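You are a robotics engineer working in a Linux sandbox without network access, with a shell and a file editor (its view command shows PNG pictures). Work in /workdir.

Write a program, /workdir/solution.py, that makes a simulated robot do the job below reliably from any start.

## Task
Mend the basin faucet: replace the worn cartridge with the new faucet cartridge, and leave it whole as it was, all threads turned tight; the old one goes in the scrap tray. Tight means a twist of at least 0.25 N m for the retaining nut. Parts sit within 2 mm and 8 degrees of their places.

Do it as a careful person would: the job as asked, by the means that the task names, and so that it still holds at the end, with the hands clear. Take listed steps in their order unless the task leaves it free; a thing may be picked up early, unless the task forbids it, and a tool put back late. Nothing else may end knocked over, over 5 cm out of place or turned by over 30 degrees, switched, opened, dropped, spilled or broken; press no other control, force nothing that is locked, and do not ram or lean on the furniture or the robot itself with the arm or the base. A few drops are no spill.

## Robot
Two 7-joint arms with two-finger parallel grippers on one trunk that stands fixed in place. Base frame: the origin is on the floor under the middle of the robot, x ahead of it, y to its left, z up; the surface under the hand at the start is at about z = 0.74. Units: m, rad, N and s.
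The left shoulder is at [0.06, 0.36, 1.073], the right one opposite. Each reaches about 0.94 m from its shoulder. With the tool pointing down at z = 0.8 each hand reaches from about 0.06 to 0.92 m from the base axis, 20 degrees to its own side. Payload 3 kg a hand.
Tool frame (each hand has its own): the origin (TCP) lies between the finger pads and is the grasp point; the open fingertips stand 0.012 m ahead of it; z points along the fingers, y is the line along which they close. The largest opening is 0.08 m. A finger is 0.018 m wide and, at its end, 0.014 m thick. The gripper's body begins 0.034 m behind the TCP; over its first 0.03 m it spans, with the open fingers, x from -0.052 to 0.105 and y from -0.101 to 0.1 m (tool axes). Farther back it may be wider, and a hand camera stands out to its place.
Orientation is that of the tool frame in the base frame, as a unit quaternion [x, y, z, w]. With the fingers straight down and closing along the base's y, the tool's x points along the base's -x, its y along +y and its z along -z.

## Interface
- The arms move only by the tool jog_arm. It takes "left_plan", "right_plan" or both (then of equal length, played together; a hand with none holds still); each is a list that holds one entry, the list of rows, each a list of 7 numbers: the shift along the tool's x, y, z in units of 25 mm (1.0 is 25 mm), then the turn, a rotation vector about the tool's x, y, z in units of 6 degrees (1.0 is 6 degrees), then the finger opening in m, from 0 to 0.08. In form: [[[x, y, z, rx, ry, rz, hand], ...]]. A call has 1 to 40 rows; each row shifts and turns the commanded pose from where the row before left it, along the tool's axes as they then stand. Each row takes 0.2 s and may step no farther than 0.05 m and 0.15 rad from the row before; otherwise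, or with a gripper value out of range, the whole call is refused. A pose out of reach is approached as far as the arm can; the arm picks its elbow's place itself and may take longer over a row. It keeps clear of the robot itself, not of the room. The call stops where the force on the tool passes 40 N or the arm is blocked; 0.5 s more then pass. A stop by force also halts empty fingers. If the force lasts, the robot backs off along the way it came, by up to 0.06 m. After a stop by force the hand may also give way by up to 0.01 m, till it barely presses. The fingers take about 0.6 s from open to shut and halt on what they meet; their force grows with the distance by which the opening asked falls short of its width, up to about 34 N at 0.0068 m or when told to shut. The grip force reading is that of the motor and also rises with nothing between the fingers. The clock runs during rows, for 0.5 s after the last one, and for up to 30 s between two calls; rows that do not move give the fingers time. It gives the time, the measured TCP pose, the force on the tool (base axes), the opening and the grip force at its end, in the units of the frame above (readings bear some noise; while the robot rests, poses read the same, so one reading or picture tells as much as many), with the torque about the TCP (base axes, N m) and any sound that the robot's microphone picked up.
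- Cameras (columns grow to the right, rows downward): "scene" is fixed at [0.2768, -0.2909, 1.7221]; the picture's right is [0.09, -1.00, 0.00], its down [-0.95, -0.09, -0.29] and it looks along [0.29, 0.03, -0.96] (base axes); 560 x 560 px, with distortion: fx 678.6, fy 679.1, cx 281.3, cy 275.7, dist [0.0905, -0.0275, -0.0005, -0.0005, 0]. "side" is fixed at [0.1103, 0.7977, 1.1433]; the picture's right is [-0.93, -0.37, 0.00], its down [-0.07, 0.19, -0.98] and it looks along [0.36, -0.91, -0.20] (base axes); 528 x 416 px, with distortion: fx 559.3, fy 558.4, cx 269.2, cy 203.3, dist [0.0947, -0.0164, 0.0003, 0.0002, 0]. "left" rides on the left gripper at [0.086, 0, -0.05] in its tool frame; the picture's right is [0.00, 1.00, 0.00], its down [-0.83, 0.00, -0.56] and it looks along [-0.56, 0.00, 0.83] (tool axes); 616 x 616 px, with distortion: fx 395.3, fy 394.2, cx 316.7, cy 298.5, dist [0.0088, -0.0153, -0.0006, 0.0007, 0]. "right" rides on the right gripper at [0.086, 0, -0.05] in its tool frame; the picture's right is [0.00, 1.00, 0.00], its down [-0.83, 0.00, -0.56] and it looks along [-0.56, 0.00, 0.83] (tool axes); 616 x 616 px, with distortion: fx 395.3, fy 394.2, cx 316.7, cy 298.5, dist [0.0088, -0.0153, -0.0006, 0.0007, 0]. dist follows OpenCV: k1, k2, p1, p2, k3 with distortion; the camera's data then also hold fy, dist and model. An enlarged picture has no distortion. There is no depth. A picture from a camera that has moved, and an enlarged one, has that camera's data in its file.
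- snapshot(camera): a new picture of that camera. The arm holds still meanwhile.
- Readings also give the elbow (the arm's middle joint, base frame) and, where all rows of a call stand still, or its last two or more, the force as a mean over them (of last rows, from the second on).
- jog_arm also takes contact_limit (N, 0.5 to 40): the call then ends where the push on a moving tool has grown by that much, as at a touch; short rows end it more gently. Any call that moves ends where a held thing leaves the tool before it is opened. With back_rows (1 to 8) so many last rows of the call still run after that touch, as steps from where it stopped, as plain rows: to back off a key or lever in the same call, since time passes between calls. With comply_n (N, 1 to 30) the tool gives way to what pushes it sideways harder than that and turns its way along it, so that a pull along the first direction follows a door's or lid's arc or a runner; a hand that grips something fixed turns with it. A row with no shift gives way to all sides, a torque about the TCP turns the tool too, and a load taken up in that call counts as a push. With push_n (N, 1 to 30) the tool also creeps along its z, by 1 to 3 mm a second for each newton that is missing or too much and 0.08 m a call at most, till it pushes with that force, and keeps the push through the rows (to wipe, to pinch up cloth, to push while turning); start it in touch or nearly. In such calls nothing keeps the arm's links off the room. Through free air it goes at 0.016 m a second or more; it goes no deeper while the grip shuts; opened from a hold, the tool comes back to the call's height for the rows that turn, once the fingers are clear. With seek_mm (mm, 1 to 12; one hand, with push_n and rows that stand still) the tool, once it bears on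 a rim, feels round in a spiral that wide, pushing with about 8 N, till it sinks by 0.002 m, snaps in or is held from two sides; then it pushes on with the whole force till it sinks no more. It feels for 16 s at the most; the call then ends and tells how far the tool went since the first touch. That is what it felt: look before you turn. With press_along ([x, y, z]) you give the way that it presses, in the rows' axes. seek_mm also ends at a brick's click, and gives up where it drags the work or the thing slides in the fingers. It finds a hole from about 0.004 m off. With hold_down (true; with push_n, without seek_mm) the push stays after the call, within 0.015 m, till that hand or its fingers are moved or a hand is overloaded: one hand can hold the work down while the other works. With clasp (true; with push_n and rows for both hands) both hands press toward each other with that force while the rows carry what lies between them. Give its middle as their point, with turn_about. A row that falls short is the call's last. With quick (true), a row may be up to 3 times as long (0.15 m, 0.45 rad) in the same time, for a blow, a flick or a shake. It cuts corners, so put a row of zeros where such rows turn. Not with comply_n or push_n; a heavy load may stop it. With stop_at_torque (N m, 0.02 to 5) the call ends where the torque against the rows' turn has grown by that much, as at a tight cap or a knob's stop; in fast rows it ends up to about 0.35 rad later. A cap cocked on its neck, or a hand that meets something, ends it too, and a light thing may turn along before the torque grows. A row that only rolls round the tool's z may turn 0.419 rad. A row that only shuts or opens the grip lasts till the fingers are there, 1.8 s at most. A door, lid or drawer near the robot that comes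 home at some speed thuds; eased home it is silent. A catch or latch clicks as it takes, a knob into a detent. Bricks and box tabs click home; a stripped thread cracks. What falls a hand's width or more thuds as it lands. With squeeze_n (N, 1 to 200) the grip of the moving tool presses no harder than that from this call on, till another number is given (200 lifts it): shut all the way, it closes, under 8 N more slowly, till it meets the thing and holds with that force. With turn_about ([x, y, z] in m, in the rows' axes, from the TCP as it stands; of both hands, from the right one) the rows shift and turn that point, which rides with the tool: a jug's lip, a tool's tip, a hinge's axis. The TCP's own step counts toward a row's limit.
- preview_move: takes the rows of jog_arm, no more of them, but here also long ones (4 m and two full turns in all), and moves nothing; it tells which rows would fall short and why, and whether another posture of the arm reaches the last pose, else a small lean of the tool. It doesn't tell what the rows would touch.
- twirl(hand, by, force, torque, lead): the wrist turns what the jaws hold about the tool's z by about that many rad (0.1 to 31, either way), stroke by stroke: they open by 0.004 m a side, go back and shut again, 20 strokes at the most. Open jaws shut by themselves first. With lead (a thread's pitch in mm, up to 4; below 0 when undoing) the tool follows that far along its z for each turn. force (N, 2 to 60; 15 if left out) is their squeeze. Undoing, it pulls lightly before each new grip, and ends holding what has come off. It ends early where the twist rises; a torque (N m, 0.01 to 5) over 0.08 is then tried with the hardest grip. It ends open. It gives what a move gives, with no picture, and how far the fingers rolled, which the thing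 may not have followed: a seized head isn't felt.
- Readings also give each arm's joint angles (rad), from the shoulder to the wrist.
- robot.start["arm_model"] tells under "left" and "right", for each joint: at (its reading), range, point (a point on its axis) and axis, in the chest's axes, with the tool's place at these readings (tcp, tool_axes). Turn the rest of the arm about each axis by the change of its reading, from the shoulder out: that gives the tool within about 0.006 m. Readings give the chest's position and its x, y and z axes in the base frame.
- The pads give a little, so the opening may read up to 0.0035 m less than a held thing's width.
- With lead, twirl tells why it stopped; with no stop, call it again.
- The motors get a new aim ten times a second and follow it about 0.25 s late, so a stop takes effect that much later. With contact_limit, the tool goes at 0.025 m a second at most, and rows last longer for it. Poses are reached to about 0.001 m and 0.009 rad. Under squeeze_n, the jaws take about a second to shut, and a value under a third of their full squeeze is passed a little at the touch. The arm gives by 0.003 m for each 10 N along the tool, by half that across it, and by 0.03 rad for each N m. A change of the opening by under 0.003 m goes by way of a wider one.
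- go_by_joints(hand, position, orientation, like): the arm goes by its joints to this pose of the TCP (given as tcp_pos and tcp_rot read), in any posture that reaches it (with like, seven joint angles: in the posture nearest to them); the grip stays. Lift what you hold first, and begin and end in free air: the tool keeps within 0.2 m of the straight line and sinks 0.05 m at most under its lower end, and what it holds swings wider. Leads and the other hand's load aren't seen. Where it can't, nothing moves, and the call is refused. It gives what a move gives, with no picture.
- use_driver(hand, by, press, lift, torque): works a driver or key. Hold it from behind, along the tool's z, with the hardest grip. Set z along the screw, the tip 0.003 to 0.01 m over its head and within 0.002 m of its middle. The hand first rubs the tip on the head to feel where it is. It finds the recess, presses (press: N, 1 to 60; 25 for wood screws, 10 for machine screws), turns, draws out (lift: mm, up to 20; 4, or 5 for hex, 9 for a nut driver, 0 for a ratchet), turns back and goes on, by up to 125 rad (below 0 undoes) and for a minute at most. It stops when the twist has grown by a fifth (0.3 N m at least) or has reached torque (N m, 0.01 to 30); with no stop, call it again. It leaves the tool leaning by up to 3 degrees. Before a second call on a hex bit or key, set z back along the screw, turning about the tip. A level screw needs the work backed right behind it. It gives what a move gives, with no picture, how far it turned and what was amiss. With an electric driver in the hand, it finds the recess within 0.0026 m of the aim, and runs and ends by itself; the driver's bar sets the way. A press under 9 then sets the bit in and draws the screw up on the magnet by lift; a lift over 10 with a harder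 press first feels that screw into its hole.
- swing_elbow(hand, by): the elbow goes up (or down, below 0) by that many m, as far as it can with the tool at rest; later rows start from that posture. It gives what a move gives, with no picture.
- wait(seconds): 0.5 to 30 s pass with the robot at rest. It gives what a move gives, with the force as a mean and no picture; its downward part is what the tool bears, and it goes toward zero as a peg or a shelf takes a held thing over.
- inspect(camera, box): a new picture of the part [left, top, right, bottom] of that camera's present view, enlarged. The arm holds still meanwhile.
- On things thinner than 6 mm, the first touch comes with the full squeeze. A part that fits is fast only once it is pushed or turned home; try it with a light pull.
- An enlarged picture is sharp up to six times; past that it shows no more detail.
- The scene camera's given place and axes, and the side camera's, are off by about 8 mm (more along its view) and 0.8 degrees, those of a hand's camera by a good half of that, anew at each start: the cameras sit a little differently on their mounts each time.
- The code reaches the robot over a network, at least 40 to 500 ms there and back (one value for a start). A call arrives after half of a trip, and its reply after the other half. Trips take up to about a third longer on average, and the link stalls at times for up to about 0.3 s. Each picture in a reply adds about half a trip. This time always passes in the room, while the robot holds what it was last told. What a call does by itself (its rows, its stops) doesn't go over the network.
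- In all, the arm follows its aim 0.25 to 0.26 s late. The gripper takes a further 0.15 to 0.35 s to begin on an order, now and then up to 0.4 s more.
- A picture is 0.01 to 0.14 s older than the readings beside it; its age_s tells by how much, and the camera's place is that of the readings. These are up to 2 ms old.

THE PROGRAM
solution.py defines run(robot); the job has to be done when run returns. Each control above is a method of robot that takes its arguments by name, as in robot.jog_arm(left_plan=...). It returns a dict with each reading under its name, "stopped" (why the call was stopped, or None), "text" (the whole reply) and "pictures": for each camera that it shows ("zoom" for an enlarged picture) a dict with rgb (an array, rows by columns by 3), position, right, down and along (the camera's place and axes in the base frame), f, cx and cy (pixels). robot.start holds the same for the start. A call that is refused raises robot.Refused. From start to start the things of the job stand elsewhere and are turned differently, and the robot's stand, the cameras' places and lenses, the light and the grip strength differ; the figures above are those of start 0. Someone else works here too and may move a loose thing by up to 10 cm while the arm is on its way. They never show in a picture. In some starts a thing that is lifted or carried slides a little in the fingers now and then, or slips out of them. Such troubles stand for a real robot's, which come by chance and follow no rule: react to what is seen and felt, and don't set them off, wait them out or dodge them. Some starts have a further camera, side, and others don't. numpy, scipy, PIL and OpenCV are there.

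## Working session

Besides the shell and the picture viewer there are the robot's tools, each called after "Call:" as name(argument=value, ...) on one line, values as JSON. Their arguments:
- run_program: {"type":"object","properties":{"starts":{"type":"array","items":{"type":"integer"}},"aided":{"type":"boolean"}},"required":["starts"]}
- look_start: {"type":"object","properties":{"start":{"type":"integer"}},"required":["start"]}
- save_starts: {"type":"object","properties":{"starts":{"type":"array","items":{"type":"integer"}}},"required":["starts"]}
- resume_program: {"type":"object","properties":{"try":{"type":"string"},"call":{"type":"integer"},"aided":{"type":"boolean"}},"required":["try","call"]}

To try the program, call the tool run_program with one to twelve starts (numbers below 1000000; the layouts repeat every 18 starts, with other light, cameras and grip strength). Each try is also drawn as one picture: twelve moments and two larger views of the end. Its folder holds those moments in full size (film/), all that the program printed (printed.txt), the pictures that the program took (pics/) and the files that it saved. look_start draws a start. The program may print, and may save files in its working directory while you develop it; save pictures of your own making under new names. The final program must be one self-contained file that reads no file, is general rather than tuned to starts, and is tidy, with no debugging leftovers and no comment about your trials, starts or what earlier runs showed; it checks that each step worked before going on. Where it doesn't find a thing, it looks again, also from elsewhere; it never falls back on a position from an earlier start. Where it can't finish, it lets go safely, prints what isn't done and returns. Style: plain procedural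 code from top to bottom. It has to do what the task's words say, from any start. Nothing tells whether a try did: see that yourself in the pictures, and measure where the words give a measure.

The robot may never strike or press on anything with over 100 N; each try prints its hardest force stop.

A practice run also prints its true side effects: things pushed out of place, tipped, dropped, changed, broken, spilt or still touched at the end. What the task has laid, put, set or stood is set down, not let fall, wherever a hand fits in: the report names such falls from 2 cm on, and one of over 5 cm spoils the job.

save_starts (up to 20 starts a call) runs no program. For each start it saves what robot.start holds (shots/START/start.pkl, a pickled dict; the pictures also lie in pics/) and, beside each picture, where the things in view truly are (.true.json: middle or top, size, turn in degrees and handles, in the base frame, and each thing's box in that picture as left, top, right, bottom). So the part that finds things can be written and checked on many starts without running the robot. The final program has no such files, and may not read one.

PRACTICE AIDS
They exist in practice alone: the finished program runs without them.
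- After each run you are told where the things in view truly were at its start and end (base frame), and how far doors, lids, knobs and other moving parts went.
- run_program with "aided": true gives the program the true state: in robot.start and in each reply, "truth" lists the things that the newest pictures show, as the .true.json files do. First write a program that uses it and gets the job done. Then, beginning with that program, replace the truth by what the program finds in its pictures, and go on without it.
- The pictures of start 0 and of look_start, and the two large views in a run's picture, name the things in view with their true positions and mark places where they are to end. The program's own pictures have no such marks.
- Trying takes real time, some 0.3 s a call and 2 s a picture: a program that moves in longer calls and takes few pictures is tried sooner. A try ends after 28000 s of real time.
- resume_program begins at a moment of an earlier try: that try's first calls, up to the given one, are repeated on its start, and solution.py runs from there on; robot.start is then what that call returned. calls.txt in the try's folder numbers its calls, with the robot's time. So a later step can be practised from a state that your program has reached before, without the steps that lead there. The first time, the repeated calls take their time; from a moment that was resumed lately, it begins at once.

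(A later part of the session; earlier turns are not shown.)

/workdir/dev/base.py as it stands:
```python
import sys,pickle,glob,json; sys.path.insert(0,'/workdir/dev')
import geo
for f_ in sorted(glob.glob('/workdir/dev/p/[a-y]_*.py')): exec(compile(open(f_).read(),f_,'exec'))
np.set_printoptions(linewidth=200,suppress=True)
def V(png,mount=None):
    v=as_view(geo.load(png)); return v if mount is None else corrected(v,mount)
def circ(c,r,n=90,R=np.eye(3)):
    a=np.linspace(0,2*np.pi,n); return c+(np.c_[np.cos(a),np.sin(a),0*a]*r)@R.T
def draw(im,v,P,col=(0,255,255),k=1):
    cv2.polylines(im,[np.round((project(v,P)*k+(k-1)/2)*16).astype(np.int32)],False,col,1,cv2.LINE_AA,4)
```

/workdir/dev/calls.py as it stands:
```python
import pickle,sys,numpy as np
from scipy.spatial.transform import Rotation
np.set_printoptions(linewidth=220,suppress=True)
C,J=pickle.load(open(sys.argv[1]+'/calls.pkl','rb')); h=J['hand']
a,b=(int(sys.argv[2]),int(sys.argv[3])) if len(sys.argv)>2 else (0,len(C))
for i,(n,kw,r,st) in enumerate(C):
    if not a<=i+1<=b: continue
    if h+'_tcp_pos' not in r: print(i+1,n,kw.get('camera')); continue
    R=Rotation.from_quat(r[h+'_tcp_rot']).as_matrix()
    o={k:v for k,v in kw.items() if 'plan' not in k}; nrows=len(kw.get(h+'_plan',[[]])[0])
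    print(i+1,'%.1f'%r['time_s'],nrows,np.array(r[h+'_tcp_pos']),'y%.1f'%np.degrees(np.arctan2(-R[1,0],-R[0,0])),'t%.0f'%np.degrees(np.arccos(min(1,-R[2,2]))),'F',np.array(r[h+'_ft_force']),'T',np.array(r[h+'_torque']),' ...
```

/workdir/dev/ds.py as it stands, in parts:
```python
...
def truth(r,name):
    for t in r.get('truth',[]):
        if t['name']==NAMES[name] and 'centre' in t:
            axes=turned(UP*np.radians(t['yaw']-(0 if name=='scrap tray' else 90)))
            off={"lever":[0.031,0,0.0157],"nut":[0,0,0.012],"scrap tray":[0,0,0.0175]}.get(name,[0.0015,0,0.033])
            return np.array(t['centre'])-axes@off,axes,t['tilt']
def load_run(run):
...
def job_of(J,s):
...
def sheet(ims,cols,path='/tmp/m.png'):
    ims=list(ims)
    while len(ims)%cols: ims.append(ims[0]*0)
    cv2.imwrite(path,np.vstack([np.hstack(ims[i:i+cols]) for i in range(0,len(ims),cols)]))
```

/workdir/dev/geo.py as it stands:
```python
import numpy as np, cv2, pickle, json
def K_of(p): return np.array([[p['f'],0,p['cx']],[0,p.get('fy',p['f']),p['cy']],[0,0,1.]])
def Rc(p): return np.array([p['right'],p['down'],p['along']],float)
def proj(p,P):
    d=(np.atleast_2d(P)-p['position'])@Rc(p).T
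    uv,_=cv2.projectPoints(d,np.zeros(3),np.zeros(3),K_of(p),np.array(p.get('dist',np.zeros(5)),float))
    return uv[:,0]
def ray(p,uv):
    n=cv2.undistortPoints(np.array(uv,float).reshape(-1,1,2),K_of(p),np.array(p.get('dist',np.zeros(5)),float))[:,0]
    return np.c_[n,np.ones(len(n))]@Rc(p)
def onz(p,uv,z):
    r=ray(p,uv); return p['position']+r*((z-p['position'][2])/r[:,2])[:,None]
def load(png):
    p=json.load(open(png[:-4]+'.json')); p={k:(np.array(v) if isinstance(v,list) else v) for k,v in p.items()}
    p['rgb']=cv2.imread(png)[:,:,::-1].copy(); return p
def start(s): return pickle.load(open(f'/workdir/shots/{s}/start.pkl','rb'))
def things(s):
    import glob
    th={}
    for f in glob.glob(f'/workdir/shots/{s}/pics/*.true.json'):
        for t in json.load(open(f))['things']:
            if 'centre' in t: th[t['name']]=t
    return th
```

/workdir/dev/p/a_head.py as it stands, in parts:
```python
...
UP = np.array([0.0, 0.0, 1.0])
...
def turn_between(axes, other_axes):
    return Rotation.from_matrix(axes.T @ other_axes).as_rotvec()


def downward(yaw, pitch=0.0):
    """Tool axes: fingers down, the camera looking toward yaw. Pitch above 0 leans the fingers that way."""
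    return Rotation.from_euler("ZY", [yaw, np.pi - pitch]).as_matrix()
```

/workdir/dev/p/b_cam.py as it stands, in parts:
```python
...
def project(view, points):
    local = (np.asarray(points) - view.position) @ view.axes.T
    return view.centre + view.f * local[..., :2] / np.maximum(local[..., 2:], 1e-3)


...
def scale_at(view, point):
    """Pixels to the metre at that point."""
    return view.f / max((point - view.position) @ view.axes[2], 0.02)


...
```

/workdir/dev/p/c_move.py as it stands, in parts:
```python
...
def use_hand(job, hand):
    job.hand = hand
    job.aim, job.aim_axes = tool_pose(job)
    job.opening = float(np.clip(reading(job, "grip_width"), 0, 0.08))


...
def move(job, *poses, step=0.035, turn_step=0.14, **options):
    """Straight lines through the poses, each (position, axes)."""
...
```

View /tmp/m.png

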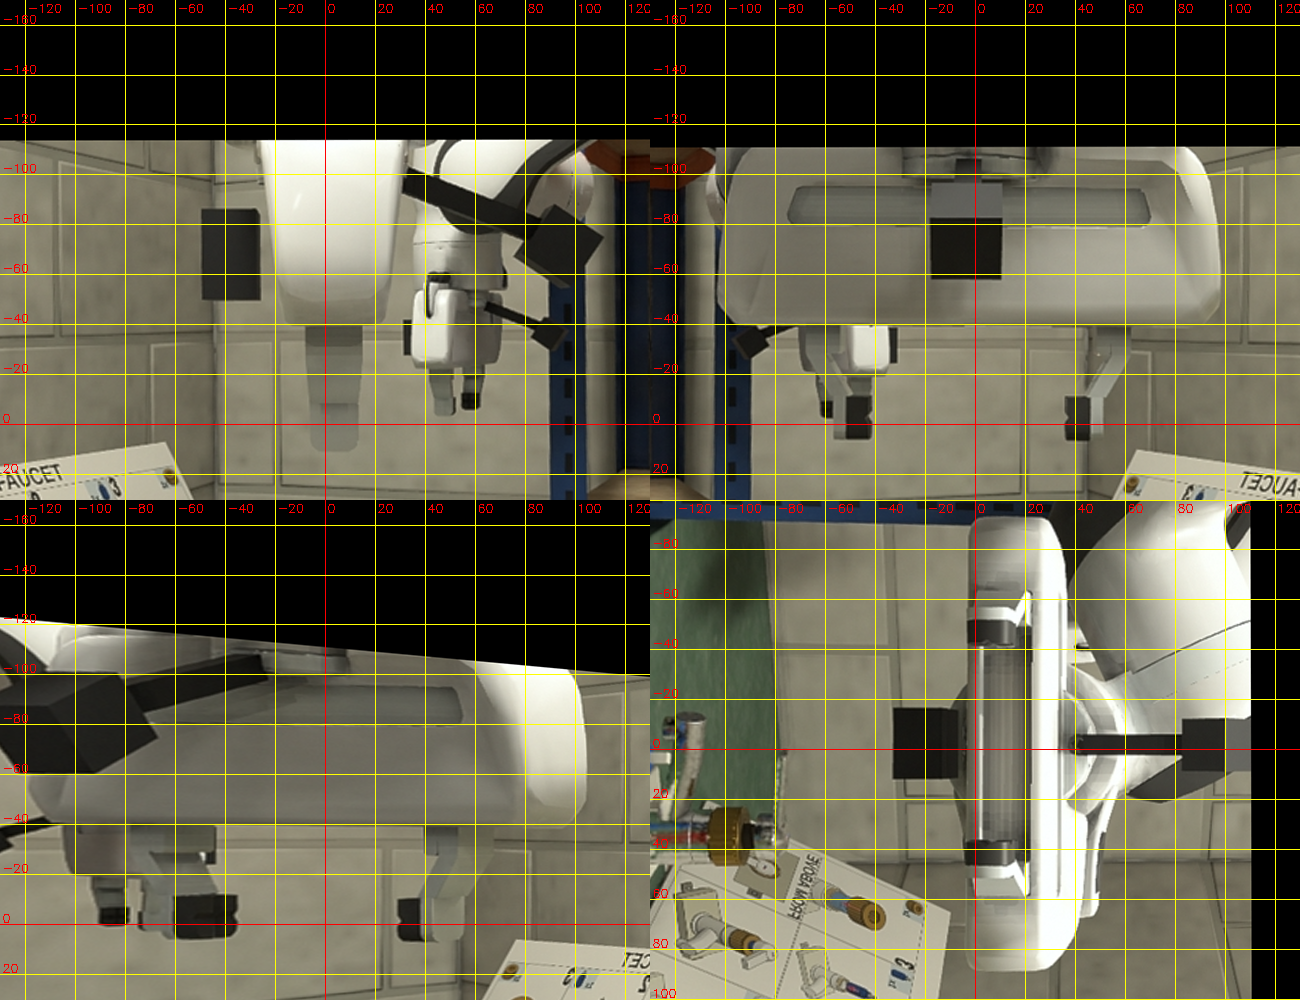

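```bash
cd /workdir && cat > /tmp/n.py <<'E'
exec(open('/workdir/dev/ds.py').read())
import sys
ims=[]
for spec in sys.argv[2:]:
    run,i=spec.split(':')
    S,J=load_run('runs/'+run); s=[s for s in S if s.i==int(i)][0]
    job=job_of(J,s); it=job.nut
    t=truth(s.reply,'nut'); print(spec,t and t[2])
    c=project(s.view,(t[0] if t else it.position)+UP*0.012); k=scale_at(s.view,it.position)
    M=np.array([[0.09*k/400,0,c[0]-0.045*k],[0,0.09*k/400,c[1]-0.045*k]])
    im=cv2.warpAffine(s.view.rgb[:,:,::-1],M,(400,400),flags=cv2.INTER_CUBIC|cv2.WARP_INVERSE_MAP)
    ims.append(np.uint8(255*(im/255.)**0.7))
sheet(ims,int(sys.argv[1]))
E
python3 /tmp/n.py 4 026_start5:153 026_start5:155 026_start5:212 026_start5:214 026_start9:147 026_start9:149 026_start2:153 026_start2:155 026_start8:142 026_start8:144 026_start1:239 026_start1:241
```

```text
026_start5:153 180
026_start5:155 180
026_start5:212 180
026_start5:214 180
026_start9:147 0
026_start9:149 0
026_start2:153 0
026_start2:155 0
026_start8:142 0
026_start8:144 0
026_start1:239 0
026_start1:241 0
```

View /tmp/m.png

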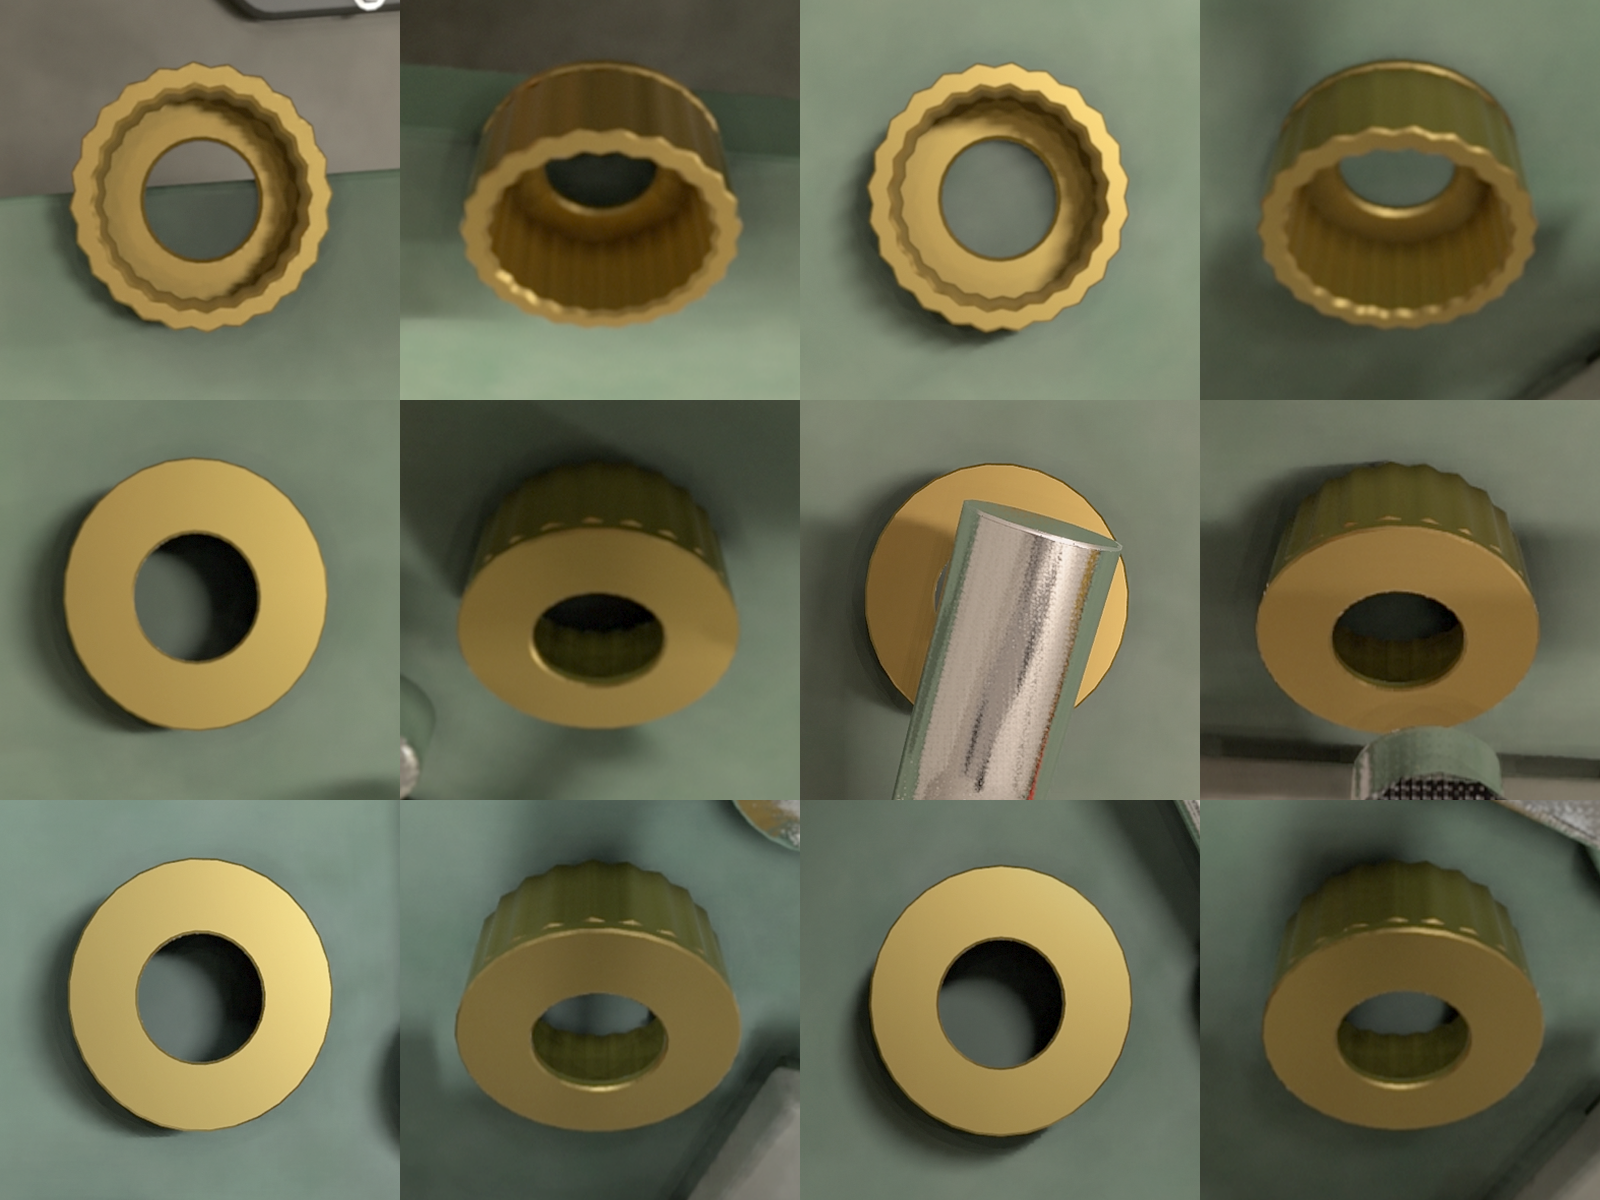

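```bash
cd /workdir && tail -40 runs/025_start2/solution.py; python3 dev/calls.py runs/026_start2 32 42 | cut -c1-150; python3 dev/calls.py runs/026_start2 88 94 | cut -c1-150;  python3 dev/calls.py runs/026_start2 108 112 | cut -c1-150; cat dev/base.py
```

```text
import numpy as np
def show(robot, tag):
    r = robot.snapshot(camera="right")
    for t in r["truth"]:
        if t["name"] == "faucet lever" and "centre" in t: print(tag, t["centre"], t["yaw"], t["tilt"])
def run(robot):
    r = robot.start
    robot.jog_arm(right_plan=[[[0,0,0.005/0.025,0,0,0,0.064]]*2])
    robot.jog_arm(right_plan=[[[0,0,0,0,0,0,0.0]]])
    for i in range(12):
        r = robot.jog_arm(right_plan=[[[0,0,-0.006/0.025,0,0,0,0.0]]])
        show(robot, "%s %s %s" % (r["right_tcp_pos"][2], r["right_grip_width"], r["right_ft_force"]))
        if r["right_grip_width"] < 0.039: break
32 63.5 13 [ 0.6402 -0.3205  0.8993] y0.6 t0 F [-0.2 -0.5  0.7] T [ 0.01 -0.01  0.05] w 0.064 E [ 0.24 -0.36  1.35]  
33 64.5 1 [ 0.6402 -0.3204  0.8994] y-0.0 t0 F [-1.1  0.  -0.4] T [ 0.01 -0.01  0.02] w 0.064 E [ 0.24 -0.36  1.34]  
34 66.9 8 [ 0.6402 -0.3198  0.868 ] y-0.0 t0 F [-0.1 -0.7  0. ] T [ 0.01  0.   -0.01] w 0.064 E [ 0.26 -0.36  1.33] {'contact_limit': 5} 
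35 68.9 1 [ 0.6401 -0.3199  0.868 ] y-0.0 t0 F [-0.6 -0.3 -0.3] T [0.01 0.01 0.01] w 0.0414 E [ 0.26 -0.36  1.33]  
36 70.7 5 [ 0.6406 -0.3204  0.8889] y-0.0 t0 F [-0.2  0.2 -0.8] T [-0.02  0.    0.02] w 0.0414 E [ 0.25 -0.36  1.34]  
37 75.5 0 [ 0.6399 -0.3202  0.8888] y-0.0 t0 F [-0.4 -0.7 -1.9] T [ 0.01 -0.01 -0.01] w 0.0414 E [ 0.25 -0.33  1.34] {'hand': 'right', 'position': [0.
38 86.9 40 [ 0.5824 -0.3994  0.8045] y62.4 t1 F [-0.8  0.6 -0.4] T [ 0.06  0.01 -0.03] w 0.0414 E [ 0.26 -0.37  1.33] {'contact_limit': 8} 
39 90.2 8 [ 0.5698 -0.4155  0.7696] y75.2 t0 F [ 0.  -0.9 -1.1] T [ 0.01 -0.02  0.02] w 0.0414 E [ 0.28 -0.39  1.31] {'contact_limit': 8} 
40 snapshot right
41 inspect right
42 94.0 11 [ 0.5688 -0.4158  0.7524] y75.2 t0 F [ 0.2 -0.3  0.5] T [ 0.    0.06 -0.01] w 0.0414 E [ 0.29 -0.39  1.3 ] {'contact_limit': 4.0} stopped i
88 193.5 7 [ 0.6399 -0.3197  0.849 ] y50.4 t0 F [ 0.5  0.2 -0.4] T [ 0.02 -0.02 -0.04] w 0.0538 E [ 0.27 -0.36  1.32]  
89 195.1 4 [ 0.6403 -0.3202  0.8558] y50.2 t0 F [-1.  -0.3 -3.1] T [ 0.    0.01 -0.01] w 0.0538 E [ 0.26 -0.36  1.33] {'contact_limit': 6} 
90 196.0 1 [ 0.6403 -0.3202  0.8558] y50.2 t0 F [ 0.1  0.1 -2.1] T [ 0.02 -0.02  0.01] w 0.0538 E [ 0.26 -0.36  1.33]  
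91 197.2 2 [ 0.6402 -0.32    0.8605] y50.2 t0 F [-0.2  0.1 -1.6] T [ 0.03 -0.02 -0.02] w 0.0538 E [ 0.26 -0.36  1.33]  
92 212.5 40 [ 0.5061 -0.3839  0.8047] y37.4 t0 F [-0.2  0.  -1.5] T [-0.04  0.02  0.01] w 0.0538 E [ 0.23 -0.38  1.35] {'contact_limit': 8} 
93 215.5 7 [ 0.4883 -0.3919  0.7758] y35.7 t0 F [ 0.5 -0.4 -1.5] T [-0.03  0.01  0.01] w 0.0538 E [ 0.24 -0.38  1.34] {'contact_limit': 8} 
94 snapshot right
108 243.1 8 [ 0.6401 -0.32    0.8724] y0.5 t0 F [-0.1 -0.9  0. ] T [-0.01  0.01 -0.03] w 0.0311 E [ 0.26 -0.36  1.33] {'contact_limit': 5} 
109 244.5 1 [ 0.6399 -0.32    0.8724] y-0.0 t0 F [-0.2  0.9  0. ] T [ 0.02 -0.01  0.04] w 0.0083 E [ 0.26 -0.36  1.33]  
110 246.9 8 [ 0.6397 -0.3206  0.9101] y-0.0 t0 F [-0.7 -0.1 -1.2] T [0.01 0.   0.  ] w 0.0083 E [ 0.23 -0.36  1.35]  
111 258.6 26 [ 0.6759 -0.1298  0.8523] y-4.7 t0 F [-0.4 -1.  -0.9] T [0.   0.   0.01] w 0.0083 E [ 0.3  -0.29  1.29] {'contact_limit': 8} 
112 snapshot right
import sys,pickle,glob,json; sys.path.insert(0,'/workdir/dev')
import geo
for f_ in sorted(glob.glob('/workdir/dev/p/[a-y]_*.py')): exec(compile(open(f_).read(),f_,'exec'))
np.set_printoptions(linewidth=200,suppress=True)
def V(png,mount=None):
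    v=as_view(geo.load(png)); return v if mount is None else corrected(v,mount)
def circ(c,r,n=90,R=np.eye(3)):
    a=np.linspace(0,2*np.pi,n); return c+(np.c_[np.cos(a),np.sin(a),0*a]*r)@R.T
def draw(im,v,P,col=(0,255,255),k=1):
    cv2.polylines(im,[np.round((project(v,P)*k+(k-1)/2)*16).astype(np.int32)],False,col,1,cv2.LINE_AA,4)
```

```bash
cd /workdir && python3 dev/calls.py runs/026_start1 76 87 | cut -c1-110 | grep -v "w 0.06";  python3 dev/calls.py runs/026_start1 136 182 | grep -v "w 0.06" | cut -c1-110; python3 dev/calls.py runs/022_start1 88 125 | grep -v "w 0.06" | cut -c1-110
```

```text
76 174.9 7 [0.7495 0.2978 0.8473] y95.5 t0 F [-4.2  3.2  0.1] T [ 0.02 -0.08  0.03] w 0.0538 E [0.32 0.29 1.25
79 181.5 7 [0.7494 0.297  0.848 ] y95.1 t0 F [-0.7 -0.5  0.4] T [-0.03 -0.02  0.04] w 0.0524 E [0.32 0.29 1.26
82 187.8 7 [0.7495 0.2968 0.8487] y95.1 t0 F [ 0.2 -0.5  0.1] T [-0.02  0.07  0.05] w 0.0535 E [0.32 0.29 1.26
83 189.5 4 [0.7495 0.2968 0.8487] y94.9 t0 F [-0.8  0.2  0.2] T [-0.03  0.04  0.03] w 0.0532 E [0.32 0.29 1.26
86 196.1 7 [0.7496 0.2979 0.8495] y95.3 t0 F [-0.7  1.1  0.2] T [ 0.04  0.03 -0.01] w 0.0539 E [0.32 0.29 1.26
87 197.7 4 [0.7502 0.2972 0.8557] y95.1 t0 F [-0.2  0.  -1.7] T [ 0.   -0.01  0.03] w 0.0539 E [0.32 0.29 1.26
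137 294.7 7 [0.7499 0.2978 0.8501] y76.5 t1 F [ 1.5  1.  -0.4] T [-0.11  0.    0.04] w 0.0532 E [0.32 0.3  1.2
138 296.2 4 [0.7499 0.2978 0.8501] y76.5 t1 F [-1.   1.4 -0.3] T [-0.03  0.01  0.04] w 0.0532 E [0.32 0.3  1.2
141 302.5 7 [0.7494 0.2974 0.8502] y93.5 t0 F [1.9 0.7 0.4] T [-0.03  0.1  -0.89] w 0.0536 E [0.32 0.3  1.26] 
142 304.1 4 [0.7494 0.2974 0.8502] y93.5 t0 F [-0.6 -1.5  0.8] T [ 0.02  0.12 -0.57] w 0.0536 E [0.32 0.3  1.2
146 312.8 7 [0.7495 0.2958 0.8495] y94.5 t0 F [ 5.7 -1.9 -0.4] T [ 0.03  0.08 -0.89] w 0.0538 E [0.33 0.29 1.2
147 314.4 4 [0.7495 0.2958 0.8495] y94.5 t0 F [ 0.5 -1.8 -0.2] T [-0.01 -0.15 -0.39] w 0.0538 E [0.33 0.29 1.2
151 322.7 7 [0.7496 0.2978 0.8503] y94.6 t0 F [ 1.8  0.6 -0.1] T [-0.04  0.18 -0.57] w 0.0536 E [0.32 0.29 1.2
152 324.2 4 [0.7496 0.2978 0.8503] y94.6 t0 F [-1.7  0.1 -0.4] T [-0.01 -0.01 -0.32] w 0.0536 E [0.32 0.29 1.2
155 330.7 7 [0.7488 0.2919 0.8507] y79.0 t0 F [ 0.2 -0.6 -0.2] T [-0.05  0.07  0.02] w 0.053 E [0.32 0.3  1.26
156 332.2 4 [0.7488 0.2919 0.8507] y79.0 t0 F [-1.1  0.   1. ] T [-0.05 -0.01  0.04] w 0.053 E [0.32 0.3  1.26
159 339.6 7 [0.7493 0.3029 0.8481] y93.4 t0 F [-4.2  9.1 -0.1] T [-0.03 -0.31 -0.98] w 0.0534 E [0.32 0.29 1.2
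160 341.0 4 [0.7493 0.3029 0.8481] y93.3 t0 F [-0.8 -0.6  1.8] T [ 0.05  0.06 -0.11] w 0.0534 E [0.32 0.3  1.2
163 348.1 7 [0.7495 0.2963 0.8504] y94.0 t0 F [-1.4 -1.5  1.8] T [-0.04 -0.12 -0.49] w 0.0535 E [0.33 0.29 1.2
164 349.7 4 [0.7495 0.2963 0.8504] y93.9 t0 F [-1.  -2.3  1. ] T [ 0.06  0.06 -0.32] w 0.0535 E [0.32 0.29 1.2
169 358.5 7 [0.7495 0.2992 0.849 ] y94.0 t0 F [-7.3  3.   3.2] T [-0.06 -0.06 -0.91] w 0.0539 E [0.32 0.3  1.2
170 359.9 4 [0.7495 0.2992 0.8491] y94.0 t0 F [-2.8  2.4  0.6] T [-0.06 -0.22 -0.45] w 0.0539 E [0.32 0.3  1.2
175 369.4 7 [0.7497 0.2944 0.8492] y92.1 t1 F [0.2 0.1 0.3] T [-0.03  0.   -0.02] w 0.0534 E [0.32 0.29 1.25] 
176 371.0 4 [0.7497 0.2945 0.8492] y92.1 t0 F [-0.1  0.   0.6] T [-0.01  0.04  0.04] w 0.0534 E [0.32 0.29 1.2
179 377.4 7 [0.7497 0.2972 0.8493] y95.1 t0 F [-0.1  0.2  1.2] T [0.01 0.03 0.  ] w 0.0521 E [0.32 0.29 1.25] 
180 379.1 4 [0.7493 0.2975 0.8563] y94.9 t0 F [-1.2  0.1 -1.7] T [ 0.01  0.   -0.04] w 0.0521 E [0.32 0.29 1.2
181 380.2 1 [0.7493 0.2975 0.8567] y94.9 t0 F [ 0.   1.  -2.2] T [ 0.   -0.02 -0.04] w 0.0521 E [0.32 0.29 1.2
182 381.4 2 [0.7494 0.2975 0.8611] y94.9 t0 F [-1.1  0.4 -2.3] T [ 0.    0.03 -0.03] w 0.0521 E [0.32 0.29 1.2
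88 inspect left
89 210.2 12 [0.7504 0.2957 0.8802] y-4.8 t0 F [0.1 0.2 0.4] T [ 0.   -0.02 -0.01] w 0.0762 E [0.32 0.33 1.27] 
90 211.3 1 [0.7496 0.296  0.8806] y-4.8 t0 F [-0.2  0.  -0.6] T [ 0.   -0.03  0.  ] w 0.0762 E [0.32 0.33 1.27
91 213.8 8 [0.7503 0.2968 0.8502] y-4.8 t0 F [ 0.4 -0.1  0. ] T [-0.02  0.    0.02] w 0.0762 E [0.33 0.33 1.26
92 217.2 7 [0.7493 0.2969 0.8506] y94.0 t0 F [-0.9  0.7  2.4] T [-0.01 -0.18 -0.57] w 0.0537 E [0.32 0.29 1.25
93 218.7 4 [0.7493 0.2969 0.8506] y94.0 t0 F [-1.8 -0.4  0.7] T [ 0.    0.03 -0.3 ] w 0.0537 E [0.32 0.29 1.25
97 226.5 7 [0.7493 0.2959 0.8487] y85.7 t0 F [-0.9 -1.  -0.5] T [-0.04 -0.02 -0.04] w 0.0528 E [0.32 0.29 1.25
98 228.0 4 [0.7493 0.2959 0.8487] y85.7 t0 F [1.1 0.  0.2] T [-0.05  0.08  0.03] w 0.0528 E [0.32 0.29 1.25] {
101 234.7 7 [0.7494 0.2966 0.851 ] y87.7 t0 F [-0.9  0.   0.1] T [ 0.04 -0.03 -0.04] w 0.053 E [0.32 0.29 1.25
102 236.2 4 [0.7494 0.2966 0.851 ] y87.7 t0 F [-0.9 -0.5  0.9] T [-0.01  0.02 -0.01] w 0.053 E [0.32 0.29 1.25
105 243.2 7 [0.7495 0.2974 0.8492] y94.0 t0 F [-2.   0.4  1. ] T [ 0.04  0.23 -0.83] w 0.0536 E [0.32 0.29 1.2
106 244.6 4 [0.7495 0.2974 0.8492] y94.0 t0 F [ 1.4 -0.4 -0.2] T [ 0.01  0.08 -0.37] w 0.0536 E [0.32 0.29 1.2
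109 250.8 7 [0.748  0.2949 0.8496] y55.4 t1 F [-4.9  0.2  3.2] T [ 0.03 -0.13  0.  ] w 0.0532 E [0.32 0.31 1.2
110 252.4 4 [0.748  0.2949 0.8496] y55.4 t1 F [-0.6 -0.5 -0.1] T [ 0.02 -0.01 -0.05] w 0.0532 E [0.32 0.31 1.2
113 259.1 7 [0.7496 0.2967 0.8497] y94.3 t0 F [-4.2 -0.6  1.5] T [-0.01  0.08 -0.51] w 0.0536 E [0.32 0.29 1.2
114 260.7 4 [0.7499 0.2968 0.8497] y94.9 t0 F [-1.3 -0.8 -0.7] T [-0.06  0.01 -0.05] w 0.0536 E [0.32 0.29 1.2
117 267.1 7 [0.7499 0.2974 0.8496] y95.6 t0 F [-2.5  0.2  2.8] T [-0.01  0.    0.01] w 0.0526 E [0.32 0.29 1.2
118 268.8 4 [0.7492 0.297  0.8559] y95.4 t0 F [ 0.   0.  -2.3] T [-0.03  0.04 -0.02] w 0.0526 E [0.32 0.29 1.2
119 269.9 1 [0.7493 0.297  0.8564] y95.3 t0 F [-0.4 -0.1 -2.3] T [-0.02  0.    0.  ] w 0.0526 E [0.32 0.29 1.2
120 271.2 2 [0.7502 0.297  0.861 ] y95.3 t0 F [ 0.2 -0.3 -1.2] T [0.01 0.01 0.  ] w 0.0526 E [0.32 0.29 1.26] 
121 282.0 40 [0.5895 0.2334 0.7862] y16.4 t0 F [ 0.5 -0.5 -1.5] T [ 0.01 -0.02  0.  ] w 0.0526 E [0.28 0.3  1.
122 283.3 2 [0.59   0.2329 0.7768] y16.4 t0 F [ 0.1  0.9 -1.5] T [ 0.01 -0.02 -0.02] w 0.0526 E [0.28 0.3  1.3
123 285.7 12 [0.5907 0.2334 0.7585] y16.4 t0 F [-0.6  0.4  0.8] T [ 0.01 -0.14  0.03] w 0.0526 E [0.29 0.3  1.
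124 287.2 1 [0.5906 0.2331 0.7586] y16.4 t0 F [-0.1  0.2  0.5] T [-0.01  0.03 -0.01] w 0.0748 E [0.29 0.3  1.2
125 289.3 6 [0.5895 0.2332 0.7893] y16.4 t0 F [-0.5  0.   0.8] T [ 0.    0.02 -0.03] w 0.0748 E [0.27 0.3  1.3
```

```bash
cd /workdir && cat > solution.py <<'E'
import numpy as np
def J(robot, tag, rows, **k):
    r = robot.jog_arm(left_plan=[rows], **k)
    s = robot.snapshot(camera="left")
    t = [t for t in s["truth"] if t["name"] == "retaining nut"]
    print(tag, r["left_tcp_pos"][2], r["left_ft_force"], r["left_torque"][2], r["left_grip_width"], t and (t[0]["centre"], t[0]["yaw"], t[0]["tilt"]), (r["stopped"] or "")[28:70])
    return r
def run(robot):
    J(robot, "still", [[0,0,0,0,0,0,0.076]])
    J(robot, "shut", [[0,0,0,0,0,0,0]])
    r = J(robot, "pull", [[0,0,-0.08,0,0,0,0]]*4, contact_limit=6)
    if r["stopped"]:
        J(robot, "undo", [[0,0,0,0,0,-1,0]]*5, stop_at_torque=0.4)
        r = J(robot, "pull", [[0,0,-0.08,0,0,0,0]]*4, contact_limit=15)
    else:
        J(robot, "down", [[0,0,0.08,0,0,0,0]]*5, contact_limit=3)
        J(robot, "undo", [[0,0,0,0,0,-1,0]]*5, stop_at_torque=0.4)
        r = J(robot, "pull", [[0,0,-0.08,0,0,0,0]]*4, contact_limit=6)
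E
```

```text
(no output)
```

Call:
resume_program(try="runs/026_start1", call=98, aided=true)

```text
start 1: the program ran to its end; ended at 227 s after 12 calls; force stops 0; side effects: tap nut is still touched; picture: runs/028_start1/film.png
truly, at the start (base frame, m): faucet cartridge middle [0.685, 0.191, 0.773], turned 175.0 degrees; retaining nut middle [0.75, 0.297, 0.839], turned -45.0 degrees; faucet lever middle [0.728, 0.275, 0.88], turned -45.0 degrees; worn cartridge middle [0.748, 0.296, 0.843], turned -45.0 degrees; scrap tray top [0.64, 0.456, 0.744], turned -42.0 degrees; number zero tile middle [0.43, 0.454, 0.789], turned -45.0 degrees; number three tile middle [0.401, 0.483, 0.789], turned -45.0 degrees; number nine tile middle [0.372, 0.512, 0.789], turned -45.0 degrees; measuring jug middle [0.773, -0.32, 1.02], turned -135.0 degrees; number one tile middle [0.343, 0.541, 0.789], turned -45.0 degrees; number six tile middle [0.314, 0.57, 0.789], turned -45.0 degrees; tile holder middle [0.343, 0.541, 0.754], turned -45.0 degrees; number zero tile middle [0.285, 0.599, 0.789], turned -45.0 degrees; scrap tray middle [0.64, 0.456, 0.757], turned -42.0 degrees; oak number board middle [0.431, 0.629, 0.757], turned -45.0 degrees
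truly, at the end (base frame, m): faucet cartridge middle [0.685, 0.191, 0.773], turned 175.0 degrees; retaining nut middle [0.749, 0.297, 0.853], turned 5.0 degrees; faucet lever middle [0.575, 0.336, 0.756], turned -53.0 degrees; worn cartridge middle [0.748, 0.296, 0.843], turned -44.0 degrees; scrap tray top [0.64, 0.456, 0.744], turned -42.0 degrees; scrap tray middle [0.64, 0.456, 0.757], turned -42.0 degrees; leaflet middle [0.931, 0.456, 0.873], turned -44.0 degrees; number zero tile middle [0.43, 0.454, 0.789], turned -45.0 degrees; number three tile middle [0.401, 0.483, 0.789], turned -45.0 degrees; spares tub lid middle [0.582, -0.511, 1.054], turned -135.0 degrees; spares tub middle [0.582, -0.511, 0.998], turned -135.0 degrees; number nine tile middle [0.372, 0.512, 0.789], turned -45.0 degrees
still 0.8477 [-0.6, 0.8, -0.7] -0.03 0.076 ([0.749, 0.294, 0.849], -26.0, 15) 
shut 0.8471 [3.6, -2.8, 0.3] 0.01 0.0535 ([0.749, 0.297, 0.845], -26.0, 0) 
pull 0.8554 [0.5, -0.6, -0.4] -0.01 0.0535 ([0.748, 0.298, 0.853], -26.0, 0) 
down 0.8465 [3.0, -1.2, -5.0] 0.02 0.053 ([0.75, 0.297, 0.843], -25.0, 0) : the force on the tool changed by as much
undo 0.8482 [1.6, 1.7, -0.8] 0.03 0.053 ([0.749, 0.297, 0.845], 5.0, 0) 
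pull 0.8559 [0.3, -0.7, -0.9] 0.0 0.053 ([0.749, 0.297, 0.853], 5.0, 0)
```

```bash
cd /workdir && cat > solution.py <<'E'
import numpy as np
def J(robot, tag, rows, **k):
    r = robot.jog_arm(left_plan=[rows], **k)
    s = robot.snapshot(camera="left")
    t = [t for t in s["truth"] if t["name"] == "retaining nut"]
    print(tag, r["left_tcp_pos"][2], r["left_ft_force"], r["left_torque"][2], r["left_grip_width"], t and (t[0]["centre"], t[0]["yaw"], t[0]["tilt"]), (r["stopped"] or "")[28:70])
    return r
def run(robot):
    J(robot, "still", [[0,0,0,0,0,0,0.066]])
    J(robot, "shut", [[0,0,0,0,0,0,0]])
    r = J(robot, "pull", [[0,0,-0.08,0,0,0,0]]*4, contact_limit=6)
    if r["stopped"]:
        J(robot, "undo", [[0,0,0,0,0,-1,0]]*5, stop_at_torque=0.4)
        r = J(robot, "pull", [[0,0,-0.04,0,0,0,0]]*6, contact_limit=15)
    if r["stopped"]:
        J(robot, "doup", [[0,0,0,0,0,1,0]]*3, stop_at_torque=0.4)
        J(robot, "undo", [[0,0,0,0,0,-1,0]]*5, stop_at_torque=0.4)
        r = J(robot, "pull", [[0,0,-0.04,0,0,0,0]]*6, contact_limit=15)
E
```

```text
(no output)
```

Call:
resume_program(try="runs/026_start1", call=103, aided=true)

```text
start 1: the program ran to its end; ended at 233 s after 10 calls; force stops 0; side effects: tap nut is still touched; picture: runs/029_start1/film.png
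truly, at the start (base frame, m): faucet cartridge middle [0.685, 0.191, 0.773], turned 175.0 degrees; retaining nut middle [0.75, 0.297, 0.839], turned -45.0 degrees; faucet lever middle [0.728, 0.275, 0.88], turned -45.0 degrees; worn cartridge middle [0.748, 0.296, 0.843], turned -45.0 degrees; scrap tray top [0.64, 0.456, 0.744], turned -42.0 degrees; number zero tile middle [0.43, 0.454, 0.789], turned -45.0 degrees; number three tile middle [0.401, 0.483, 0.789], turned -45.0 degrees; number nine tile middle [0.372, 0.512, 0.789], turned -45.0 degrees; measuring jug middle [0.773, -0.32, 1.02], turned -135.0 degrees; number one tile middle [0.343, 0.541, 0.789], turned -45.0 degrees; number six tile middle [0.314, 0.57, 0.789], turned -45.0 degrees; tile holder middle [0.343, 0.541, 0.754], turned -45.0 degrees; number zero tile middle [0.285, 0.599, 0.789], turned -45.0 degrees; scrap tray middle [0.64, 0.456, 0.757], turned -42.0 degrees; oak number board middle [0.431, 0.629, 0.757], turned -45.0 degrees
truly, at the end (base frame, m): faucet cartridge middle [0.685, 0.191, 0.773], turned 175.0 degrees; retaining nut middle [0.749, 0.297, 0.849], turned 71.0 degrees; faucet lever middle [0.575, 0.336, 0.756], turned -53.0 degrees; worn cartridge middle [0.748, 0.296, 0.843], turned -44.0 degrees; scrap tray top [0.64, 0.456, 0.744], turned -42.0 degrees; scrap tray middle [0.64, 0.456, 0.757], turned -42.0 degrees; leaflet middle [0.931, 0.456, 0.873], turned -44.0 degrees; number zero tile middle [0.43, 0.454, 0.789], turned -45.0 degrees; number three tile middle [0.401, 0.483, 0.789], turned -45.0 degrees; spares tub lid middle [0.582, -0.511, 1.054], turned -135.0 degrees; spares tub middle [0.582, -0.511, 0.998], turned -135.0 degrees; number nine tile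 middle [0.372, 0.512, 0.789], turned -45.0 degrees
still 0.8561 [-0.6, 0.8, -0.7] -0.03 0.0661 ([0.75, 0.297, 0.843], 73.0, 0) 
shut 0.8561 [0.7, 0.2, -0.4] 0.0 0.0523 ([0.75, 0.297, 0.843], 73.0, 0) 
pull 0.8561 [-0.4, -0.3, -0.5] 0.02 0.0523 ([0.75, 0.297, 0.843], 73.0, 0) : the force on the tool changed by as much
undo 0.8561 [1.2, 0.6, -0.6] -0.03 0.0527 ([0.75, 0.297, 0.843], 71.0, 0) : the torque grew by the amount asked; the
pull 0.8622 [0.7, -0.2, -1.8] 0.02 0.0527 ([0.749, 0.297, 0.849], 71.0, 0)
```

```bash
cd /workdir && cat > /tmp/x.py <<'E'

def run(robot):
    import time
    job = SimpleNamespace(robot=robot, last=robot.start, mount=np.zeros(6), table=0.74, held=None)
    use_hand(job, "right")
    move(job, (np.array([0.55, -0.3, 1.0]), downward(0)))
    shown = set()
    for x in (0.42, 0.55, 0.68):
        for yaw in (0, 0.9, 1.8, -0.9, -1.8):
            s = ""
            for pitch in (-0.9, -0.6, 0.6):
                p, a = np.array([x, -0.3, 0.76]), downward(yaw, pitch)
                row = [*(job.aim_axes.T @ (p - job.aim) / 0.025), *(turn_between(job.aim_axes, a) / np.radians(6)), 0.08]
                r = robot.preview_move(right_plan=[[[float(v) for v in row]]])
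                key = "".join(c for c in r["text"] if c.isalpha())
                if key not in shown:
                    shown.add(key); print(list(r), r["text"][:420])
                s += " %d" % ("short" in r["text"])
            print(x, yaw, s)
E
cat dev/p/[a-y]_*.py /tmp/x.py > solution.py
```

```text
(no output)
```

Call:
run_program(starts=[0], aided=true)

```text
start 0: the program ran to its end; ended at 18 s after 46 calls; force stops 0; side effects: none; picture: runs/030_start0/film.png
truly, at the start (base frame, m): faucet cartridge middle [0.546, -0.277, 0.773], turned -152.0 degrees; retaining nut middle [0.64, -0.32, 0.839], turned -90.0 degrees; faucet lever middle [0.609, -0.32, 0.88], turned -90.0 degrees; worn cartridge middle [0.638, -0.32, 0.843], turned -90.0 degrees; scrap tray top [0.554, -0.123, 0.744], turned -123.0 degrees; number zero tile middle [0.525, 0.017, 0.789], turned -90.0 degrees; number three tile middle [0.525, 0.058, 0.789], turned -90.0 degrees; number nine tile middle [0.525, 0.099, 0.789], turned -90.0 degrees; number one tile middle [0.525, 0.14, 0.789], turned -90.0 degrees; oak number board middle [0.65, 0.14, 0.757], turned -90.0 degrees; scrap tray middle [0.554, -0.123, 0.757], turned -123.0 degrees; number six tile middle [0.525, 0.181, 0.789], turned -90.0 degrees; tile holder middle [0.525, 0.14, 0.754], turned -90.0 degrees; number zero tile middle [0.525, 0.222, 0.789], turned -90.0 degrees; measuring jug middle [0.22, -0.773, 1.02], turned 180.0 degrees; number eight tile middle [0.525, 0.263, 0.789], turned -90.0 degrees
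truly, at the end (base frame, m): faucet cartridge middle [0.546, -0.277, 0.773], turned -152.0 degrees; retaining nut middle [0.64, -0.32, 0.839], turned -90.0 degrees; faucet lever middle [0.609, -0.32, 0.88], turned -90.0 degrees; worn cartridge middle [0.638, -0.32, 0.843], turned -90.0 degrees; scrap tray top [0.554, -0.123, 0.744], turned -123.0 degrees; number zero tile middle [0.525, 0.017, 0.789], turned -90.0 degrees; number three tile middle [0.525, 0.058, 0.789], turned -90.0 degrees; number nine tile middle [0.525, 0.099, 0.789], turned -90.0 degrees; scrap tray middle [0.554, -0.123, 0.757], turned -123.0 degrees; number one tile middle [0.525, 0.14, 0.789], turned -90.0 degrees; oak number board middle [0.65, 0.14, 0.757], turned -90.0 degrees; leaflet middle [0.834, -0.388, 0.873], turned -95.0 degrees; number six tile middle [0.525, 0.181, 0.789], turned -90.0 degrees; tile holder middle [0.525, 0.14, 0.754], turned -90.0 degrees; number zero tile middle [0.525, 0.222, 0.789], turned -90.0 degrees; number eight tile middle [0.525, 0.263, 0.789], turned -90.0 degrees
['stopped', 'text', 'every row is in reach', 'truth', 'pictures'] every row is in reach
0.42 0  0 0 0
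0.42 0.9  0 0 0
0.42 1.8  0 0 0
0.42 -0.9  0 0 0
0.42 -1.8  0 0 0
0.55 0  0 0 0
0.55 0.9  0 0 0
0.55 1.8  0 0 0
0.55 -0.9  0 0 0
0.55 -1.8  0 0 0
['stopped', 'text', 'right hand would fall short', 'truth', 'pictures'] right hand would fall short: row 1 (row 1: the arm is stretched; short by 0.016 m and 0.052 rad; no clear posture reaches the last pose from here; it does with the tool turned by [0.227, -0.367, -0.297] rad about the base axes)
0.68 0  1 0 0
0.68 0.9  0 0 0
0.68 1.8  0 0 0
0.68 -0.9  0 0 0
0.68 -1.8  0 0 0
```

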